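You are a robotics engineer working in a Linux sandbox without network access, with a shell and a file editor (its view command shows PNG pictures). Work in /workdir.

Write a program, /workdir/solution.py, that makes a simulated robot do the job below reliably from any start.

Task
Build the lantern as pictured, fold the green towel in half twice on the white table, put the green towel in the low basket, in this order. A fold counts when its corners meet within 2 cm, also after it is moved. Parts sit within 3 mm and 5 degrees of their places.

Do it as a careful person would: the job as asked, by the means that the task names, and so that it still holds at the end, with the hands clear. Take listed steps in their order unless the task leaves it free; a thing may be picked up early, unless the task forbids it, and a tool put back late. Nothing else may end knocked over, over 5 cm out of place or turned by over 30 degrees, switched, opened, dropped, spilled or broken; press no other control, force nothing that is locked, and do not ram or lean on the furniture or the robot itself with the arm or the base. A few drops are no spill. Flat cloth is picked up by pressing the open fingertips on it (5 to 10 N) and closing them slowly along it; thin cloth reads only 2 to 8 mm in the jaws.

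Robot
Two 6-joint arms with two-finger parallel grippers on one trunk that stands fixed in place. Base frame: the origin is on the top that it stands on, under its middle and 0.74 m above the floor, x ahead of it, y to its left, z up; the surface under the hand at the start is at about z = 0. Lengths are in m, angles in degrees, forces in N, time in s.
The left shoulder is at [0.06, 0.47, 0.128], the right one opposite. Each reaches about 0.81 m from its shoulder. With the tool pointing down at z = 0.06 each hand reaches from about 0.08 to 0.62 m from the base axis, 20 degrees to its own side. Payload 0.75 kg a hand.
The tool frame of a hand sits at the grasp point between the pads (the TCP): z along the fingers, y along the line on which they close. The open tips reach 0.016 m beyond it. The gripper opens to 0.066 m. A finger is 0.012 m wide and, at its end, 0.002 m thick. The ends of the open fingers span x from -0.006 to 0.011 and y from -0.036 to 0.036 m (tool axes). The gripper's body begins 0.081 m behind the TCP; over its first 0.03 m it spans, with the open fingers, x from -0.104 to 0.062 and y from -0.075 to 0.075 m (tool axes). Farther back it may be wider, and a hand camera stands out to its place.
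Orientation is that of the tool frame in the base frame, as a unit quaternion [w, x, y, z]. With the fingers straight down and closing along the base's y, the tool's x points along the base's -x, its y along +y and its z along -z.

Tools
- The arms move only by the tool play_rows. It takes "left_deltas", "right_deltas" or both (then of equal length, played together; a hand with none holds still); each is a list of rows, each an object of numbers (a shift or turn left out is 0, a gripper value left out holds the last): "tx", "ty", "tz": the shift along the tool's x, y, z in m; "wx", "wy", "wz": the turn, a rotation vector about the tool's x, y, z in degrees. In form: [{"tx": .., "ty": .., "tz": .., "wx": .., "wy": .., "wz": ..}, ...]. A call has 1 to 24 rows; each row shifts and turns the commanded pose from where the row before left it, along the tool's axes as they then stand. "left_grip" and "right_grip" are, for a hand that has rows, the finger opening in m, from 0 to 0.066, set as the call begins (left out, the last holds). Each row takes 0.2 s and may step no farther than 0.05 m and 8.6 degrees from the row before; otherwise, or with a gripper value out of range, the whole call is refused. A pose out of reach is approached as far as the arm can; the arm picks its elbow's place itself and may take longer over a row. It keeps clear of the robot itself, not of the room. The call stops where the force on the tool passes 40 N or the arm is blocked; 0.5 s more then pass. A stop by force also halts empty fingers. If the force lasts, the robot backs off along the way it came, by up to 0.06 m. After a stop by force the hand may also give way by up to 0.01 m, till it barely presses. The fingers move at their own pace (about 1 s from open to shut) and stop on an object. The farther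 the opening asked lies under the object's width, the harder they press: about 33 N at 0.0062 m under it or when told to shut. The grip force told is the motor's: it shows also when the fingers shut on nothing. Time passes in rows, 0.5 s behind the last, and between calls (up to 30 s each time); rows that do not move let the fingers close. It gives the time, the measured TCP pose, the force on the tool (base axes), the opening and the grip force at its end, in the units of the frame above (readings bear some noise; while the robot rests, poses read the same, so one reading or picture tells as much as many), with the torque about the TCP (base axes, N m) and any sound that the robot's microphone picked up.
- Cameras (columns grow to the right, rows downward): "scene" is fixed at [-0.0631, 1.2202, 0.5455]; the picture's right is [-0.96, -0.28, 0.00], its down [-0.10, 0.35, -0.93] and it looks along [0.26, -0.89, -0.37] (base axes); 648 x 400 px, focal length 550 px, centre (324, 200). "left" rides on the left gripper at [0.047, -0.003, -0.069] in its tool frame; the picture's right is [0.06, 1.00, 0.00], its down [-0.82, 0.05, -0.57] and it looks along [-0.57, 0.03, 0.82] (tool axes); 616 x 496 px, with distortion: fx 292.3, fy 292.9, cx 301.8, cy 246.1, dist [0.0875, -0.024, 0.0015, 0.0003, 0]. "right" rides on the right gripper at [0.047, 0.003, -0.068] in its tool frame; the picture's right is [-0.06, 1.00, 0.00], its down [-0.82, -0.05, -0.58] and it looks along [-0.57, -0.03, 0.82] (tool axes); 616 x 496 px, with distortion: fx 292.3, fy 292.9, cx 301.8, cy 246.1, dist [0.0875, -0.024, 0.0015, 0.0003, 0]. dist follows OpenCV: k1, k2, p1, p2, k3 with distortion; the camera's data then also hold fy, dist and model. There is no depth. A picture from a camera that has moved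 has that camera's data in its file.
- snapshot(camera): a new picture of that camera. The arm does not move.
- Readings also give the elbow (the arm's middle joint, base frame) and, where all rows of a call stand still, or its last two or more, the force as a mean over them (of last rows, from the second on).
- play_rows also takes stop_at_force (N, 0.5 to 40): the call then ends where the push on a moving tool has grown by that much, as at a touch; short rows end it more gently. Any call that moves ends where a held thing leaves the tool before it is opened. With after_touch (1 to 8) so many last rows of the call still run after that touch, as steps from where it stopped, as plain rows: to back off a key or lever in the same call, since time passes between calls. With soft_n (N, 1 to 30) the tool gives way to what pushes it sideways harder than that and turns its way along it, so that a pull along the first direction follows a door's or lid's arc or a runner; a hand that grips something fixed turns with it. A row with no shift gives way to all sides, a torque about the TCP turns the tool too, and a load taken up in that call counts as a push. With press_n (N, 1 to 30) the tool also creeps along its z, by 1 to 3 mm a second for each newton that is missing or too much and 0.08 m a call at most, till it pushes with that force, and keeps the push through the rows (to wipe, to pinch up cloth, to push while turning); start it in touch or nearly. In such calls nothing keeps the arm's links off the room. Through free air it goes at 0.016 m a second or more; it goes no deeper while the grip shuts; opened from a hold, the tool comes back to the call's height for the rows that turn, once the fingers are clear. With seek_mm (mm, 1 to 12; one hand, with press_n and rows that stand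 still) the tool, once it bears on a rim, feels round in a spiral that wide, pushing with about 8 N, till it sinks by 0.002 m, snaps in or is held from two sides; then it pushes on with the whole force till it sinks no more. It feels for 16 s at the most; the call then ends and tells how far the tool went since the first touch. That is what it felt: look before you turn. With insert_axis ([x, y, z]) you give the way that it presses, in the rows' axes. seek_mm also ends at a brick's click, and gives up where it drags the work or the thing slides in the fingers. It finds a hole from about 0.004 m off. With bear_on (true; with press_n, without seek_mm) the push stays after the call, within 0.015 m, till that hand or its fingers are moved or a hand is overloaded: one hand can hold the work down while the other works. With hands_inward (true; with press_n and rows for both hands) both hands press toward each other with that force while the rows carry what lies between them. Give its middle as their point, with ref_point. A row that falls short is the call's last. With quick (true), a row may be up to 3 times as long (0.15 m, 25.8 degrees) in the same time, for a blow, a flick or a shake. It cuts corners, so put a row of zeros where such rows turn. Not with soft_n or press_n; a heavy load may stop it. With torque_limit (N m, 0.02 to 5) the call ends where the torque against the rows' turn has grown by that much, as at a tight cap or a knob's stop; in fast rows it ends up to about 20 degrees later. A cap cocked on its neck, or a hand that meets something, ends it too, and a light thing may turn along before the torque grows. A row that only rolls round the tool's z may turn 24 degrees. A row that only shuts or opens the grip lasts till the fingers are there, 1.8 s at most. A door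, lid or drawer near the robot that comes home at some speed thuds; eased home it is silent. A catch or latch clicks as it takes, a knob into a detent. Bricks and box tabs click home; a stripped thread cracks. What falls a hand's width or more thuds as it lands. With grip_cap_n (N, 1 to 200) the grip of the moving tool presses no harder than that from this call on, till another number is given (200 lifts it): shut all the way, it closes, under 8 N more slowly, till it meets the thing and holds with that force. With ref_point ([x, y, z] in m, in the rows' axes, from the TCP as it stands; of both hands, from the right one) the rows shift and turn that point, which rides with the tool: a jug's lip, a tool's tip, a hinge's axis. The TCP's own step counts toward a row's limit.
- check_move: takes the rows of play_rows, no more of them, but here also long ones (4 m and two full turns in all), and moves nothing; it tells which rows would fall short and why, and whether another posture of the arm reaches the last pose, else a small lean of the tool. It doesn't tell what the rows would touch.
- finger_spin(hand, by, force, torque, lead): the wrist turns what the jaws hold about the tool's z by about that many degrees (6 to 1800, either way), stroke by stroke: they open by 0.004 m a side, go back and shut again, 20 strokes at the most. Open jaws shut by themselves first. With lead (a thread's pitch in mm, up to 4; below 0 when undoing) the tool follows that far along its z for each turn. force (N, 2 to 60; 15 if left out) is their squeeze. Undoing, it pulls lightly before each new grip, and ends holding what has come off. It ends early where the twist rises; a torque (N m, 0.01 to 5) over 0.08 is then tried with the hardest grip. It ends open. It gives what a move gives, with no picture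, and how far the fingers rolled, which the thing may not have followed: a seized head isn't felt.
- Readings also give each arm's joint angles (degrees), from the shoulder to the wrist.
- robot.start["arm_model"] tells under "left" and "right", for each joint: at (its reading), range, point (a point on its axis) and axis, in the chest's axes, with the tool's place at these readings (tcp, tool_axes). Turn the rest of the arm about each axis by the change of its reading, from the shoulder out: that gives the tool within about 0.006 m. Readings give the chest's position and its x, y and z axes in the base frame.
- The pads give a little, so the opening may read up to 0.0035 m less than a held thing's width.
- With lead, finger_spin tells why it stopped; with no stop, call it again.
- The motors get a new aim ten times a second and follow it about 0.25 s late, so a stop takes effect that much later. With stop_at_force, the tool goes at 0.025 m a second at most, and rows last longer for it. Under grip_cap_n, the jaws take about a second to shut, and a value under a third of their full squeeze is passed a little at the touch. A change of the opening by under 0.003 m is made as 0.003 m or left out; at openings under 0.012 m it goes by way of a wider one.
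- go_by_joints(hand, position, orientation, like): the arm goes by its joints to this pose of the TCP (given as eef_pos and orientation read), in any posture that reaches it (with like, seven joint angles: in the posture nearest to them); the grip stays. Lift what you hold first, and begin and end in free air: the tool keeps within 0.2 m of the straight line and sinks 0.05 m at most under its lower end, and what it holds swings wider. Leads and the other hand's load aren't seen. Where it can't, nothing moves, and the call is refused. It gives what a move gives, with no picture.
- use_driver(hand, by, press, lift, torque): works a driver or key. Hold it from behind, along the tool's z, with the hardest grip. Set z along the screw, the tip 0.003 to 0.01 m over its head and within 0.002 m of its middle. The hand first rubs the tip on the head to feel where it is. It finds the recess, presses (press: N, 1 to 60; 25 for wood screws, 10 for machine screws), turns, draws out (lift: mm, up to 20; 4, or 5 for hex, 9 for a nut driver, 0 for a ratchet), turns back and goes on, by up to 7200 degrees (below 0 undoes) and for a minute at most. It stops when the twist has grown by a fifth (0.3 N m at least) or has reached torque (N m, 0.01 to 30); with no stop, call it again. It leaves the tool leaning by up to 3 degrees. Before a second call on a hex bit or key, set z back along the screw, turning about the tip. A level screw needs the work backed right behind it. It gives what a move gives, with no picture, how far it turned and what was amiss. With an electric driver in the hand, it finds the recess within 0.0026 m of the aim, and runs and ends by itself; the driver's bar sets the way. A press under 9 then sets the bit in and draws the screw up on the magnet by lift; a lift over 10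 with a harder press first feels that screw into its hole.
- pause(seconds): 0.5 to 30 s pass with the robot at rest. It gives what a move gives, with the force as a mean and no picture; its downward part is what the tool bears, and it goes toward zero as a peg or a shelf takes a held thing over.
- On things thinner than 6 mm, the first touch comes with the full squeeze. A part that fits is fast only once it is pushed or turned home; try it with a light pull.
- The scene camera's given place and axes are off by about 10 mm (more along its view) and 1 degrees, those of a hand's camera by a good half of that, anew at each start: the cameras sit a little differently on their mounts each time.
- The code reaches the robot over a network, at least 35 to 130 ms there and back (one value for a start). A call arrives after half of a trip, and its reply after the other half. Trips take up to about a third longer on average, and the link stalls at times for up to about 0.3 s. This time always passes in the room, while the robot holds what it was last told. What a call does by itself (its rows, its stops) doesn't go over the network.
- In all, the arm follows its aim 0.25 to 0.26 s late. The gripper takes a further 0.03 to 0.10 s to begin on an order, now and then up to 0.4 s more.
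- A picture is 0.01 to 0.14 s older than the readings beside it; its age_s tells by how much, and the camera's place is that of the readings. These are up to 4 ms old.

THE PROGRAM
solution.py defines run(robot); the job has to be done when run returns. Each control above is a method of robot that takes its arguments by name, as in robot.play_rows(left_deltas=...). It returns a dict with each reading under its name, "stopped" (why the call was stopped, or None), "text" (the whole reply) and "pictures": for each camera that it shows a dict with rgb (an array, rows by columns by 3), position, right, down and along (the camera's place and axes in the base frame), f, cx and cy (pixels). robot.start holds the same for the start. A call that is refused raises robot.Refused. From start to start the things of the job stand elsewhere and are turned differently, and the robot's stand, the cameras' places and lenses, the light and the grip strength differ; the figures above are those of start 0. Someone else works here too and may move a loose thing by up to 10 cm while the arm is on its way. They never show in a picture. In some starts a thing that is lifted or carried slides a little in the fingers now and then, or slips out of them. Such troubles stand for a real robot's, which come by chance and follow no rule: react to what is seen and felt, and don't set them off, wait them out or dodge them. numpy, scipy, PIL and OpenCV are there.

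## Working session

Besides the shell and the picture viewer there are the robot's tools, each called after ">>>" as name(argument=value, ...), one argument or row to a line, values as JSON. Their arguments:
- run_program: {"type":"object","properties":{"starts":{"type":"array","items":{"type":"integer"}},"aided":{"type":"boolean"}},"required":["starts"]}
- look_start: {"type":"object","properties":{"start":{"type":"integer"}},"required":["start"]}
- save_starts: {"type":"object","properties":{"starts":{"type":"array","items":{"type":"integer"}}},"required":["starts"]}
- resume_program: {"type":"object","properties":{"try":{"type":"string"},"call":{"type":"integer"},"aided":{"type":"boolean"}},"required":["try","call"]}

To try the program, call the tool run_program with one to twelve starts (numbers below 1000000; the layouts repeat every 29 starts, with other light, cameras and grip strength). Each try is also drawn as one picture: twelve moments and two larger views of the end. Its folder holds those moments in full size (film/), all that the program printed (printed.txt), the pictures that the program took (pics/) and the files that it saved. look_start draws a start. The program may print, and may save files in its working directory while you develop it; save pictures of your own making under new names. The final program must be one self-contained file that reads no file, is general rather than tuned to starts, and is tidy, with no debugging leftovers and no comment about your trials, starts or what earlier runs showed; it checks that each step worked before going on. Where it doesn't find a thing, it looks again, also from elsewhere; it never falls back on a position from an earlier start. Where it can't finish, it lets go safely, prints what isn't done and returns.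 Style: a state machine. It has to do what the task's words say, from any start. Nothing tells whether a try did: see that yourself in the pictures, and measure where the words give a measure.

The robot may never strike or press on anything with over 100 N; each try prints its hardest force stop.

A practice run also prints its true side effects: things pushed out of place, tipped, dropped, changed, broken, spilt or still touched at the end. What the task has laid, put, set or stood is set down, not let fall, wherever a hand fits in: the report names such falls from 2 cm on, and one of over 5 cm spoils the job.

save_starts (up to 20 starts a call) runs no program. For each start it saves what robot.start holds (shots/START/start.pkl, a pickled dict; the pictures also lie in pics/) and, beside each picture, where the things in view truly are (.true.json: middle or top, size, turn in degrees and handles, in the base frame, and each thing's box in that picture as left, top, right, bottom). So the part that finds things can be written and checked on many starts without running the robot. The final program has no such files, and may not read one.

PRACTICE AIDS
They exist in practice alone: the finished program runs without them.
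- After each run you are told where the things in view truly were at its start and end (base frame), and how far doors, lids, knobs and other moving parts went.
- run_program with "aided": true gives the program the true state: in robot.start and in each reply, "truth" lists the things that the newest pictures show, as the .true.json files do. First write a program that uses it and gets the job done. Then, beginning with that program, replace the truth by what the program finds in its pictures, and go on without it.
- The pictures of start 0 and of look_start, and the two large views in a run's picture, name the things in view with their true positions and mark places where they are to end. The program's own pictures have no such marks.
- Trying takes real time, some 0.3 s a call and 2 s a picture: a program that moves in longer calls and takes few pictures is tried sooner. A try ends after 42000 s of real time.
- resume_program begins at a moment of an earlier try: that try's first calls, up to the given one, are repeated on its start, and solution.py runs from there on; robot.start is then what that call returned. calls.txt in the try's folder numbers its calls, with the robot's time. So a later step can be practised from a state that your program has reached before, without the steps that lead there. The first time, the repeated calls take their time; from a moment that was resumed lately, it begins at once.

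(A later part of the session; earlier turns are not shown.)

>>> run_program(
  starts=[428,429,430,431,432,433,434,435,436,437,438,439],
)

```text
start 428: the program ran to its end; ended at 695 s after 424 calls; force stops 0; side effects: none; picture: runs/233_start428/film.png
truly, at the start (base frame, m): lantern foot middle [0.182, 0.113, 0.015], turned -69.0 degrees; lantern cup middle [0.182, 0.328, 0.007], turned 123.0 degrees; lantern tealight middle [0.514, 0.193, 0.009], turned 103.0 degrees; lantern glass middle [0.338, 0.157, 0.035], turned 103.0 degrees; lantern band middle [0.395, 0.338, 0.008], turned -11.0 degrees; lantern crown middle [0.091, 0.238, 0.013], turned -74.0 degrees; green towel middle [0.356, -0.119, 0.004], its own corners [[0.215, -0.349, 0.003], [0.36, -0.228, 0.008], [0.481, 0.119, 0.003], [0.389, -0.061, 0.008]], 81% lying open; white table top [0.35, -0.1, 0.0], turned -90.0 degrees; low basket top [0.385, -0.47, 0.004], turned -90.0 degrees; leaflet middle [0.653, -0.118, 0.133], turned -86.0 degrees; low basket middle [0.385, -0.47, 0.034], turned -90.0 degrees
truly, at the end (base frame, m): lantern foot middle [0.319, 0.439, 0.015], turned -10.0 degrees; lantern glass middle [0.32, 0.439, 0.059], turned 143.0 degrees; lantern band middle [0.32, 0.439, 0.032], turned -5.0 degrees; lantern crown middle [0.319, 0.44, 0.1], turned 7.0 degrees; green towel middle [0.386, -0.459, 0.016], its own corners [[0.274, -0.403, 0.007], [0.271, -0.403, 0.012], [0.262, -0.403, 0.018], [0.276, -0.395, 0.024]], 27% lying open; white table top [0.35, -0.1, 0.0], turned -90.0 degrees; low basket top [0.385, -0.47, 0.004], turned -90.0 degrees; low basket middle [0.385, -0.47, 0.034], turned -90.0 degrees; parts bin middle [0.395,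 -0.66, 0.063], turned -90.0 degrees; lid middle [0.7, -0.45, 0.249], turned -90.0 degrees; parts bin middle [0.65, 0.46, 0.063], turned -90.0 degrees; fabric softener middle [0.7, -0.45, 0.132], turned -90.0 degrees
truly, parts that move: washing machine start button slides from 0 (shut) to 2 (open) mm: -0 at the start, -0 to -0 on the way, -0 at the end
pick_part: the fingers have missed the band
Done.

start 429: the program ran to its end; ended at 719 s after 416 calls; force stops 0; side effects: none; picture: runs/233_start429/film.png
truly, at the start (base frame, m): lantern foot middle [0.112, 0.094, 0.015], turned -138.0 degrees; lantern cup middle [0.392, 0.319, 0.007], turned 46.0 degrees; lantern tealight middle [0.264, 0.349, 0.009], turned -99.0 degrees; lantern glass middle [0.342, 0.215, 0.035], turned -153.0 degrees; lantern band middle [0.484, 0.29, 0.008], turned -105.0 degrees; lantern crown middle [0.097, 0.332, 0.013], turned 93.0 degrees; green towel middle [0.379, -0.098, 0.004], its own corners [[0.244, -0.331, 0.003], [0.386, -0.207, 0.008], [0.499, 0.143, 0.003], [0.411, -0.039, 0.008]], 81% lying open; white table top [0.35, -0.1, 0.0], turned -90.0 degrees; low basket top [0.374, -0.463, 0.004], turned -92.0 degrees; leaflet middle [0.652, -0.12, 0.133], turned -86.0 degrees; low basket middle [0.374, -0.463, 0.034], turned -92.0 degrees; laundry powder box middle [0.7, 0.25, 0.118], turned -90.0 degrees
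truly, at the end (base frame, m): lantern foot middle [0.333, 0.431, 0.015], turned -47.0 degrees; lantern glass middle [0.334, 0.431, 0.059], turned -113.0 degrees; lantern band middle [0.333, 0.431, 0.032], turned -93.0 degrees; lantern crown middle [0.334, 0.432, 0.1], turned 162.0 degrees; green towel middle [0.373, -0.46, 0.017], its own corners [[0.272, -0.388, 0.007], [0.268, -0.379, 0.013], [0.274, -0.377, 0.021], [0.282, -0.375, 0.025]], 27% lying open; white table top [0.35, -0.1, 0.0], turned -90.0 degrees; low basket top [0.374, -0.463, 0.004], turned -92.0 degrees; low basket middle [0.374, -0.463, 0.034], turned -92.0 degrees; parts bin middle [0.395, -0.66, 0.063], turned -90.0 degrees; lid middle [0.7, -0.45, 0.249], turned -90.0 degrees; parts bin middle [0.65, 0.46, 0.063], turned -90.0 degrees; washing machine start button middle [0.214, 0.745, 0.021], slid to -0.0 (shut 0.0, open 0.002); fabric softener middle [0.7, -0.45, 0.132], turned -90.0 degrees
truly, parts that move: washing machine start button slides from 0 (shut) to 2 (open) mm: -0 at the start, -0 to -0 on the way, -0 at the end; washing machine power button slides from 0 (shut) to 2 (open) mm: -0 at the start, -0 to -0 on the way, -0 at the end
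Done.

start 430: the program ran to its end; ended at 650 s after 384 calls; force stops 0; side effects: none; picture: runs/233_start430/film.png
truly, at the start (base frame, m): lantern foot middle [0.192, 0.168, 0.015], turned -65.0 degrees; lantern cup middle [0.369, 0.345, 0.007], turned 60.0 degrees; lantern tealight middle [0.128, 0.282, 0.009], turned -21.0 degrees; lantern glass middle [0.461, 0.279, 0.035], turned 0.0 degrees; lantern band middle [0.237, 0.439, 0.008], turned 59.0 degrees; lantern crown middle [0.489, 0.186, 0.013], turned -71.0 degrees; green towel middle [0.331, -0.11, 0.004], its own corners [[0.196, -0.343, 0.003], [0.338, -0.219, 0.008], [0.451, 0.131, 0.003], [0.363, -0.051, 0.008]], 81% lying open; white table top [0.35, -0.1, 0.0], turned -90.0 degrees; low basket top [0.384, -0.467, 0.004], turned -91.0 degrees; laundry powder box middle [0.7, 0.25, 0.118], turned -90.0 degrees; leaflet middle [0.655, -0.106, 0.133], turned -93.0 degrees; parts bin middle [0.65, 0.46, 0.063], turned -90.0 degrees
truly, at the end (base frame, m): lantern foot middle [0.423, 0.439, 0.015], turned -25.0 degrees; lantern glass middle [0.422, 0.44, 0.059], turned 39.0 degrees; lantern band middle [0.423, 0.44, 0.032], turned 37.0 degrees; lantern crown middle [0.422, 0.441, 0.1], turned -72.0 degrees; green towel middle [0.383, -0.463, 0.016], its own corners [[0.272, -0.402, 0.007], [0.266, -0.402, 0.013], [0.266, -0.404, 0.02], [0.277, -0.395, 0.024]], 27% lying open; white table top [0.35, -0.1, 0.0], turned -90.0 degrees; low basket top [0.384, -0.467, 0.004], turned -91.0 degrees; low basket middle [0.384, -0.467, 0.034], turned -91.0 degrees; parts bin middle [0.395, -0.66, 0.063], turned -90.0 degrees; lid middle [0.7, -0.45, 0.249], turned -90.0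 degrees; parts bin middle [0.65, 0.46, 0.063], turned -90.0 degrees; fabric softener middle [0.7, -0.45, 0.132], turned -90.0 degrees
truly, parts that move: washing machine start button slides from 0 (shut) to 2 (open) mm: -0 at the start, -0 to -0 on the way, -0 at the end
pick_part: the glass has been moved
Done.

start 431: the program ran to its end; ended at 747 s after 465 calls; force stops 1, the hardest at 44 N; side effects: none; picture: runs/233_start431/film.png
truly, at the start (base frame, m): lantern foot middle [0.134, 0.111, 0.015], turned 167.0 degrees; lantern cup middle [0.119, 0.276, 0.007], turned 29.0 degrees; lantern tealight middle [0.248, 0.256, 0.009], turned -6.0 degrees; lantern glass middle [0.459, 0.257, 0.035], turned -156.0 degrees; lantern band middle [0.44, 0.422, 0.008], turned 60.0 degrees; lantern crown middle [0.312, 0.145, 0.013], turned -166.0 degrees; green towel middle [0.36, -0.116, 0.004], its own corners [[0.228, -0.35, 0.003], [0.368, -0.225, 0.008], [0.476, 0.127, 0.003], [0.391, -0.057, 0.008]], 81% lying open; white table top [0.35, -0.1, 0.0], turned -90.0 degrees; low basket top [0.382, -0.455, 0.004], turned -92.0 degrees; leaflet middle [0.637, -0.079, 0.133], turned -87.0 degrees; laundry powder box middle [0.7, 0.25, 0.118], turned -90.0 degrees; low basket middle [0.382, -0.455, 0.034], turned -92.0 degrees; parts bin middle [0.65, 0.46, 0.063], turned -90.0 degrees
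truly, at the end (base frame, m): lantern foot middle [0.318, 0.41, 0.015], turned -132.0 degrees; lantern glass middle [0.319, 0.41, 0.059], turned -136.0 degrees; lantern band middle [0.318, 0.41, 0.032], turned 81.0 degrees; lantern crown middle [0.319, 0.41, 0.1], turned -125.0 degrees; green towel middle [0.369, -0.46, 0.016], its own corners [[0.256, -0.401, 0.007], [0.25, -0.402, 0.012], [0.252, -0.407, 0.018], [0.267, -0.388, 0.023]], 27% lying open; white table top [0.35, -0.1, 0.0], turned -90.0 degrees; low basket top [0.382, -0.455, 0.004], turned -92.0 degrees; low basket middle [0.382, -0.455, 0.034], turned -92.0 degrees; parts bin middle [0.395, -0.66, 0.063], turned -90.0 degrees; parts bin middle [0.65, 0.46, 0.063], turned -90.0 degrees; fabric softener middle [0.7, -0.45, 0.132], turned -90.0 degrees
truly, parts that move: washing machine start button slides from 0 (shut) to 2 (open) mm: -0 at the start, -0 to -0 on the way, -0 at the end
fit_part: stopped in row 3 (left hand): the force on the tool passed its limit at 44 N (the readings are from after the stop)
Done.

start 432: the program ran to its end; ended at 867 s after 514 calls; force stops 0; side effects: none; picture: runs/233_start432/film.png
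truly, at the start (base frame, m): lantern foot middle [0.25, 0.51, 0.015], turned 92.0 degrees; lantern cup middle [0.289, 0.637, 0.007], turned 18.0 degrees; lantern tealight middle [0.455, 0.515, 0.009], turned 28.0 degrees; lantern glass middle [0.413, 0.386, 0.035], turned -54.0 degrees; lantern band middle [0.353, 0.486, 0.008], turned -2.0 degrees; lantern crown middle [0.24, 0.386, 0.013], turned 20.0 degrees; green towel middle [0.371, 0.088, 0.004], its own corners [[0.237, -0.146, 0.003], [0.378, -0.021, 0.008], [0.489, 0.33, 0.003], [0.402, 0.147, 0.008]], 81% lying open; white table top [0.35, 0.1, 0.0], turned -90.0 degrees; low basket top [0.35, -0.254, 0.004], turned -90.0 degrees; parts bin middle [0.395, -0.46, 0.063], turned -90.0 degrees; low basket middle [0.35, -0.254, 0.034], turned -90.0 degrees; parts bin middle [0.65, -0.46, 0.063], turned -90.0 degrees; fabric softener middle [0.7, -0.25, 0.132], turned -90.0 degrees; laundry powder box middle [0.7, 0.45, 0.118], turned -90.0 degrees
truly, at the end (base frame, m): lantern foot middle [0.401, 0.62, 0.015], turned 113.0 degrees; lantern glass middle [0.401, 0.621, 0.059], turned -12.0 degrees; lantern band middle [0.401, 0.621, 0.032], turned 29.0 degrees; lantern crown middle [0.401, 0.621, 0.1], turned 69.0 degrees; green towel middle [0.343, -0.25, 0.016], its own corners [[0.23, -0.189, 0.007], [0.223, -0.19, 0.016], [0.226, -0.194, 0.02], [0.238, -0.187, 0.024]], 27% lying open; white table top [0.35, 0.1, 0.0], turned -90.0 degrees; low basket top [0.35, -0.254, 0.004], turned -90.0 degrees; parts bin middle [0.395, -0.46, 0.063], turned -90.0 degrees; low basket middle [0.35, -0.254, 0.034], turned -90.0 degrees; parts bin middle [0.65, -0.46, 0.063], turned -90.0 degrees; laundry powder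 box middle [0.7, 0.45, 0.118], turned -90.0 degrees
place_foot: stopped in row 5 (left hand): the held thing left the tool
fit_part: the tealight does not go in
Done.

start 433: the program ran to its end; ended at 792 s after 467 calls; force stops 0; side effects: none; picture: runs/233_start433/film.png
truly, at the start (base frame, m): lantern foot middle [0.14, 0.176, 0.015], turned -114.0 degrees; lantern cup middle [0.246, 0.407, 0.007], turned -132.0 degrees; lantern tealight middle [0.393, 0.273, 0.009], turned -175.0 degrees; lantern glass middle [0.471, 0.173, 0.035], turned -94.0 degrees; lantern band middle [0.121, 0.298, 0.008], turned -161.0 degrees; lantern crown middle [0.375, 0.352, 0.013], turned -119.0 degrees; green towel middle [0.306, -0.111, 0.004], its own corners [[0.189, -0.354, 0.003], [0.321, -0.22, 0.008], [0.408, 0.138, 0.003], [0.334, -0.051, 0.008]], 81% lying open; white table top [0.35, -0.1, 0.0], turned -90.0 degrees; low basket top [0.377, -0.461, 0.004], turned -90.0 degrees; leaflet middle [0.639, -0.081, 0.133], turned -93.0 degrees; low basket middle [0.377, -0.461, 0.034], turned -90.0 degrees; laundry powder box middle [0.7, 0.25, 0.118], turned -90.0 degrees
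truly, at the end (base frame, m): lantern foot middle [0.436, 0.454, 0.015], turned -84.0 degrees; lantern glass middle [0.437, 0.454, 0.059], turned -146.0 degrees; lantern band middle [0.437, 0.453, 0.032], turned -132.0 degrees; lantern crown middle [0.436, 0.454, 0.1], turned 172.0 degrees; green towel middle [0.379, -0.449, 0.016], its own corners [[0.269, -0.392, 0.007], [0.275, -0.387, 0.012], [0.261, -0.383, 0.016], [0.271, -0.378, 0.023]], 27% lying open; white table top [0.35, -0.1, 0.0], turned -90.0 degrees; low basket top [0.377, -0.461, 0.004], turned -90.0 degrees; low basket middle [0.377, -0.461, 0.034], turned -90.0 degrees; parts bin middle [0.395, -0.66, 0.063], turned -90.0 degrees; lid middle [0.7, -0.45, 0.249], turned -90.0 degrees; parts bin middle [0.65, 0.46, 0.063], turned -90.0 degrees; fabric softener middle [0.7, -0.45, 0.132], turned -90.0 degrees
truly, parts that move: washing machine start button slides from 0 (shut) to 2 (open) mm: -0 at the start, -0 to -0 on the way, -0 at the end
pick_part: the fingers have missed the band
pick_part: the fingers have missed the band
pick_part: stopped in row 5 (left hand): the held thing left the tool
pick_part: the fingers have missed the band
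Done.

start 434: the program ran to its end; ended at 741 s after 437 calls; force stops 0; side effects: none; picture: runs/233_start434/film.png
truly, at the start (base frame, m): lantern foot middle [0.198, 0.095, 0.015], turned -130.0 degrees; lantern cup middle [0.166, 0.304, 0.007], turned 25.0 degrees; lantern tealight middle [0.39, 0.308, 0.009], turned 101.0 degrees; lantern glass middle [0.399, 0.39, 0.035], turned -9.0 degrees; lantern band middle [0.545, 0.275, 0.008], turned -8.0 degrees; lantern crown middle [0.272, 0.411, 0.013], turned 103.0 degrees; green towel middle [0.371, -0.112, 0.004], its own corners [[0.238, -0.346, 0.003], [0.378, -0.221, 0.008], [0.489, 0.13, 0.003], [0.402, -0.053, 0.008]], 81% lying open; white table top [0.35, -0.1, 0.0], turned -90.0 degrees; low basket top [0.39, -0.456, 0.004], turned -88.0 degrees; leaflet middle [0.65, -0.078, 0.133], turned -91.0 degrees; low basket middle [0.39, -0.456, 0.034], turned -88.0 degrees; laundry powder box middle [0.7, 0.25, 0.118], turned -90.0 degrees
truly, at the end (base frame, m): lantern foot middle [0.466, 0.482, 0.015], turned -160.0 degrees; lantern glass middle [0.467, 0.482, 0.059], turned -89.0 degrees; lantern band middle [0.467, 0.482, 0.032], turned -49.0 degrees; green towel middle [0.384, -0.45, 0.017], its own corners [[0.278, -0.394, 0.007], [0.27, -0.389, 0.012], [0.274, -0.375, 0.021], [0.279, -0.376, 0.026]], 29% lying open; white table top [0.35, -0.1, 0.0], turned -90.0 degrees; low basket top [0.39, -0.456, 0.004], turned -88.0 degrees; low basket middle [0.39, -0.456, 0.034], turned -88.0 degrees; parts bin middle [0.395, -0.66, 0.063], turned -90.0 degrees; washing machine start button middle [0.213, 0.745, 0.021], slid to -0.0 (shut 0.0, open 0.002); fabric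 softener middle [0.7, -0.45, 0.132], turned -90.0 degrees; parts bin middle [0.65, 0.46, 0.063], turned -90.0 degrees
truly, parts that move: washing machine start button slides from 0 (shut) to 2 (open) mm: -0 at the start, -0 to -0 on the way, -0 at the end
pick_part: the fingers have missed the band
fit_part: the crown is not held as it should be
Done.

start 435: the program ran to its end; ended at 865 s after 524 calls; force stops 0; side effects: none; picture: runs/233_start435/film.png
truly, at the start (base frame, m): lantern foot middle [0.202, 0.163, 0.015], turned 112.0 degrees; lantern cup middle [0.057, 0.283, 0.007], turned -40.0 degrees; lantern tealight middle [0.357, 0.383, 0.009], turned 27.0 degrees; lantern glass middle [0.532, 0.204, 0.035], turned 68.0 degrees; lantern band middle [0.513, 0.323, 0.008], turned -103.0 degrees; lantern crown middle [0.386, 0.216, 0.013], turned -1.0 degrees; green towel middle [0.397, -0.118, 0.004], its own corners [[0.274, -0.356, 0.003], [0.409, -0.228, 0.008], [0.504, 0.128, 0.003], [0.426, -0.059, 0.008]], 81% lying open; white table top [0.35, -0.1, 0.0], turned -90.0 degrees; low basket top [0.383, -0.454, 0.004], turned -89.0 degrees; leaflet middle [0.645, -0.074, 0.133], turned -91.0 degrees; low basket middle [0.383, -0.454, 0.034], turned -89.0 degrees; laundry powder box middle [0.7, 0.25, 0.118], turned -90.0 degrees
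truly, at the end (base frame, m): lantern foot middle [0.436, 0.453, 0.015], turned 132.0 degrees; lantern glass middle [0.435, 0.454, 0.059], turned 48.0 degrees; lantern band middle [0.435, 0.454, 0.032], turned -66.0 degrees; lantern crown middle [0.435, 0.454, 0.1], turned -11.0 degrees; green towel middle [0.351, -0.448, 0.016], its own corners [[0.24, -0.403, 0.007], [0.236, -0.398, 0.013], [0.223, -0.399, 0.015], [0.24, -0.387, 0.026]], 28% lying open; white table top [0.35, -0.1, 0.0], turned -90.0 degrees; low basket top [0.383, -0.454, 0.004], turned -89.0 degrees; low basket middle [0.383, -0.454, 0.034], turned -89.0 degrees; parts bin middle [0.395, -0.66, 0.063], turned -90.0 degrees; lid middle [0.7, -0.45, 0.249], turned -90.0 degrees; parts bin middle [0.65, 0.46, 0.063], turned -90.0 degrees; washing machine start button middle [0.214, 0.745, 0.021], slid to -0.0 (shut 0.0, open 0.002); fabric softener middle [0.7, -0.45, 0.132], turned -90.0 degrees
truly, parts that move: washing machine start button slides from 0 (shut) to 2 (open) mm: -0 at the start, -0 to -0 on the way, -0 at the end; washing machine power button slides from 0 (shut) to 2 (open) mm: -0 at the start, -0 to -0 on the way, -0 at the end
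fold_once: the fingers have missed the towel
fold_twice: the fingers have missed the towel
Done.

start 436: the program ran to its end; ended at 646 s after 380 calls; force stops 0; side effects: none; picture: runs/233_start436/film.png
truly, at the start (base frame, m): lantern foot middle [0.278, 0.164, 0.015], turned -119.0 degrees; lantern cup middle [0.156, 0.237, 0.007], turned 17.0 degrees; lantern tealight middle [0.168, 0.358, 0.009], turned 9.0 degrees; lantern glass middle [0.491, 0.194, 0.035], turned 159.0 degrees; lantern band middle [0.36, 0.308, 0.008], turned 86.0 degrees; lantern crown middle [0.021, 0.215, 0.013], turned 52.0 degrees; green towel middle [0.391, -0.103, 0.004], its own corners [[0.257, -0.337, 0.003], [0.398, -0.212, 0.008], [0.509, 0.139, 0.003], [0.422, -0.044, 0.008]], 81% lying open; white table top [0.35, -0.1, 0.0], turned -90.0 degrees; low basket top [0.365, -0.463, 0.004], turned -88.0 degrees; leaflet middle [0.645, -0.083, 0.133], turned -91.0 degrees; low basket middle [0.365, -0.463, 0.034], turned -88.0 degrees; laundry powder box middle [0.7, 0.25, 0.118], turned -90.0 degrees
truly, at the end (base frame, m): lantern foot middle [0.334, 0.428, 0.015], turned -68.0 degrees; lantern glass middle [0.335, 0.429, 0.059], turned 159.0 degrees; lantern band middle [0.334, 0.428, 0.032], turned 113.0 degrees; lantern crown middle [0.334, 0.43, 0.1], turned 142.0 degrees; green towel middle [0.361, -0.459, 0.017], its own corners [[0.248, -0.399, 0.007], [0.24, -0.4, 0.012], [0.25, -0.397, 0.02], [0.254, -0.395, 0.025]], 26% lying open; white table top [0.35, -0.1, 0.0], turned -90.0 degrees; low basket top [0.365, -0.463, 0.004], turned -88.0 degrees; low basket middle [0.365, -0.463, 0.034], turned -88.0 degrees; parts bin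 middle [0.395, -0.66, 0.063], turned -90.0 degrees; lid middle [0.7, -0.45, 0.249], turned -90.0 degrees; parts bin middle [0.65, 0.46, 0.063], turned -90.0 degrees; fabric softener middle [0.7, -0.45, 0.132], turned -90.0 degrees
truly, parts that move: washing machine start button slides from 0 (shut) to 2 (open) mm: -0 at the start, -0 to -0 on the way, -0 at the end
pick_part: the tealight has been moved
Done.

start 437: the program ran to its end; ended at 764 s after 441 calls; force stops 0; side effects: none; picture: runs/233_start437/film.png
truly, at the start (base frame, m): lantern foot middle [0.176, 0.269, 0.015], turned -8.0 degrees; lantern cup middle [0.418, 0.377, 0.007], turned -84.0 degrees; lantern tealight middle [0.264, 0.118, 0.009], turned -103.0 degrees; lantern glass middle [0.32, 0.317, 0.035], turned 168.0 degrees; lantern band middle [0.5, 0.286, 0.008], turned 100.0 degrees; lantern crown middle [0.318, 0.463, 0.013], turned -140.0 degrees; green towel middle [0.327, -0.092, 0.004], its own corners [[0.229, -0.343, 0.003], [0.35, -0.199, 0.008], [0.408, 0.164, 0.003], [0.349, -0.029, 0.008]], 81% lying open; white table top [0.35, -0.1, 0.0], turned -90.0 degrees; low basket top [0.388, -0.462, 0.004], turned -91.0 degrees; leaflet middle [0.626, -0.094, 0.133], turned -92.0 degrees; laundry powder box middle [0.7, 0.25, 0.118], turned -90.0 degrees; low basket middle [0.388, -0.462, 0.034], turned -91.0 degrees
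truly, at the end (base frame, m): lantern foot middle [0.448, 0.482, 0.015], turned -38.0 degrees; lantern glass middle [0.447, 0.482, 0.059], turned 117.0 degrees; lantern band middle [0.448, 0.482, 0.032], turned 58.0 degrees; lantern crown middle [0.448, 0.482, 0.1], turned 132.0 degrees; green towel middle [0.38, -0.456, 0.017], its own corners [[0.272, -0.388, 0.007], [0.264, -0.387, 0.012], [0.273, -0.389, 0.019], [0.278, -0.383, 0.024]], 25% lying open; white table top [0.35, -0.1, 0.0], turned -90.0 degrees; low basket top [0.388, -0.462, 0.004], turned -91.0 degrees; low basket middle [0.388, -0.462, 0.034], turned -91.0 degrees; parts bin middle [0.395, -0.66, 0.063], turned -90.0 degrees; parts bin middle [0.65, 0.46, 0.063], turned -90.0 degrees; fabric softener middle [0.7, -0.45, 0.132], turned -90.0 degrees
truly, parts that move: washing machine start button slides from 0 (shut) to 2 (open) mm: -0 at the start, -0 to -0 on the way, -0 at the end
pick_part: the fingers have missed the band
Done.

start 438: the program ran to its end; ended at 1112 s after 620 calls; force stops 0; side effects: none; picture: runs/233_start438/film.png
truly, at the start (base frame, m): lantern foot middle [0.16, 0.188, 0.015], turned -140.0 degrees; lantern tealight middle [0.301, 0.423, 0.009], turned 57.0 degrees; lantern glass middle [0.573, 0.171, 0.035], turned -159.0 degrees; lantern band middle [0.435, 0.294, 0.008], turned 22.0 degrees; lantern crown middle [0.373, 0.164, 0.013], turned -96.0 degrees; green towel middle [0.371, -0.112, 0.004], its own corners [[0.237, -0.346, 0.003], [0.378, -0.221, 0.008], [0.489, 0.13, 0.003], [0.402, -0.053, 0.008]], 81% lying open; white table top [0.35, -0.1, 0.0], turned -90.0 degrees; low basket top [0.398, -0.463, 0.004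], turned -91.0 degrees; leaflet middle [0.647, -0.104, 0.133], turned -94.0 degrees; laundry powder box middle [0.7, 0.25, 0.118], turned -90.0 degrees; low basket middle [0.398, -0.463, 0.034], turned -91.0 degrees
truly, at the end (base frame, m): lantern foot middle [0.412, 0.419, 0.015], turned -81.0 degrees; lantern glass middle [0.413, 0.419, 0.059], turned -128.0 degrees; lantern band middle [0.413, 0.42, 0.032], turned 35.0 degrees; lantern crown middle [0.412, 0.419, 0.1], turned -55.0 degrees; green towel middle [0.406, -0.466, 0.017], its own corners [[0.309, -0.402, 0.007], [0.298, -0.404, 0.011], [0.288, -0.399, 0.017], [0.296, -0.394, 0.023]], 27% lying open; white table top [0.35, -0.1, 0.0], turned -90.0 degrees; low basket top [0.398, -0.463, 0.004], turned -91.0 degrees; low basket middle [0.398, -0.463, 0.034], turned -91.0 degrees; parts bin middle [0.395, -0.66, 0.063], turned -90.0 degrees; lid middle [0.7, -0.45, 0.249], turned -90.0 degrees; parts bin middle [0.655, 0.458, 0.063], turned -90.0 degrees; fabric softener middle [0.7, -0.45, 0.132], turned -90.0 degrees
truly, parts that move: washing machine start button slides from 0 (shut) to 2 (open) mm: -0 at the start, -0 to -0 on the way, -0 at the end
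fit_part: the tealight does not go in
pick_part: the fingers have missed the band
pick_up_towel: the fingers have not caught all layers
pick_up_towel: the fingers have not caught all layers
pick_up_towel: the fingers have not caught all layers
pick_up_towel: the fingers have not caught all layers
Done.

start 439: the program ran to its end; ended at 753 s after 448 calls; force stops 0; side effects: none; picture: runs/233_start439/film.png
truly, at the start (base frame, m): lantern foot middle [0.289, 0.175, 0.015], turned -179.0 degrees; lantern cup middle [0.455, 0.323, 0.007], turned 58.0 degrees; lantern tealight middle [0.44, 0.204, 0.009], turned 66.0 degrees; lantern glass middle [0.55, 0.311, 0.035], turned 105.0 degrees; lantern band middle [0.069, 0.245, 0.008], turned 104.0 degrees; lantern crown middle [0.239, 0.35, 0.013], turned -5.0 degrees; green towel middle [0.405, -0.105, 0.004], its own corners [[0.269, -0.338, 0.003], [0.411, -0.214, 0.008], [0.526, 0.135, 0.003], [0.437, -0.047, 0.008]], 81% lying open; white table top [0.35, -0.1, 0.0], turned -90.0 degrees; low basket top [0.455, -0.468, 0.004], turned -91.0 degrees; leaflet middle [0.66, -0.116, 0.133], turned -89.0 degrees; laundry powder box middle [0.7, 0.25, 0.118], turned -90.0 degrees; low basket middle [0.455, -0.468, 0.034], turned -91.0 degrees
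truly, at the end (base frame, m): lantern foot middle [0.333, 0.434, 0.015], turned -129.0 degrees; lantern glass middle [0.333, 0.434, 0.059], turned 105.0 degrees; lantern band middle [0.333, 0.433, 0.032], turned 175.0 degrees; lantern crown middle [0.334, 0.434, 0.1], turned 45.0 degrees; green towel middle [0.458, -0.469, 0.016], its own corners [[0.354, -0.414, 0.007], [0.344, -0.406, 0.011], [0.335, -0.409, 0.016], [0.349, -0.401, 0.024]], 27% lying open; white table top [0.35, -0.1, 0.0], turned -90.0 degrees; low basket top [0.455, -0.468, 0.004], turned -91.0 degrees; low basket middle [0.455, -0.468, 0.034], turned -91.0 degrees; parts bin middle [0.395, -0.66, 0.063], turned -90.0 degrees; lid middle [0.7, -0.45, 0.249], turned -90.0 degrees; parts bin middle [0.65, 0.46, 0.063], turned -90.0 degrees; fabric softener middle [0.7, -0.45, 0.132], turned -90.0 degrees
truly, parts that move: washing machine start button slides from 0 (shut) to 2 (open) mm: -0 at the start, -0 to -0 on the way, -0 at the end
pick_part: the fingers have missed the band
pick_part: the crown has been moved
Done.
```

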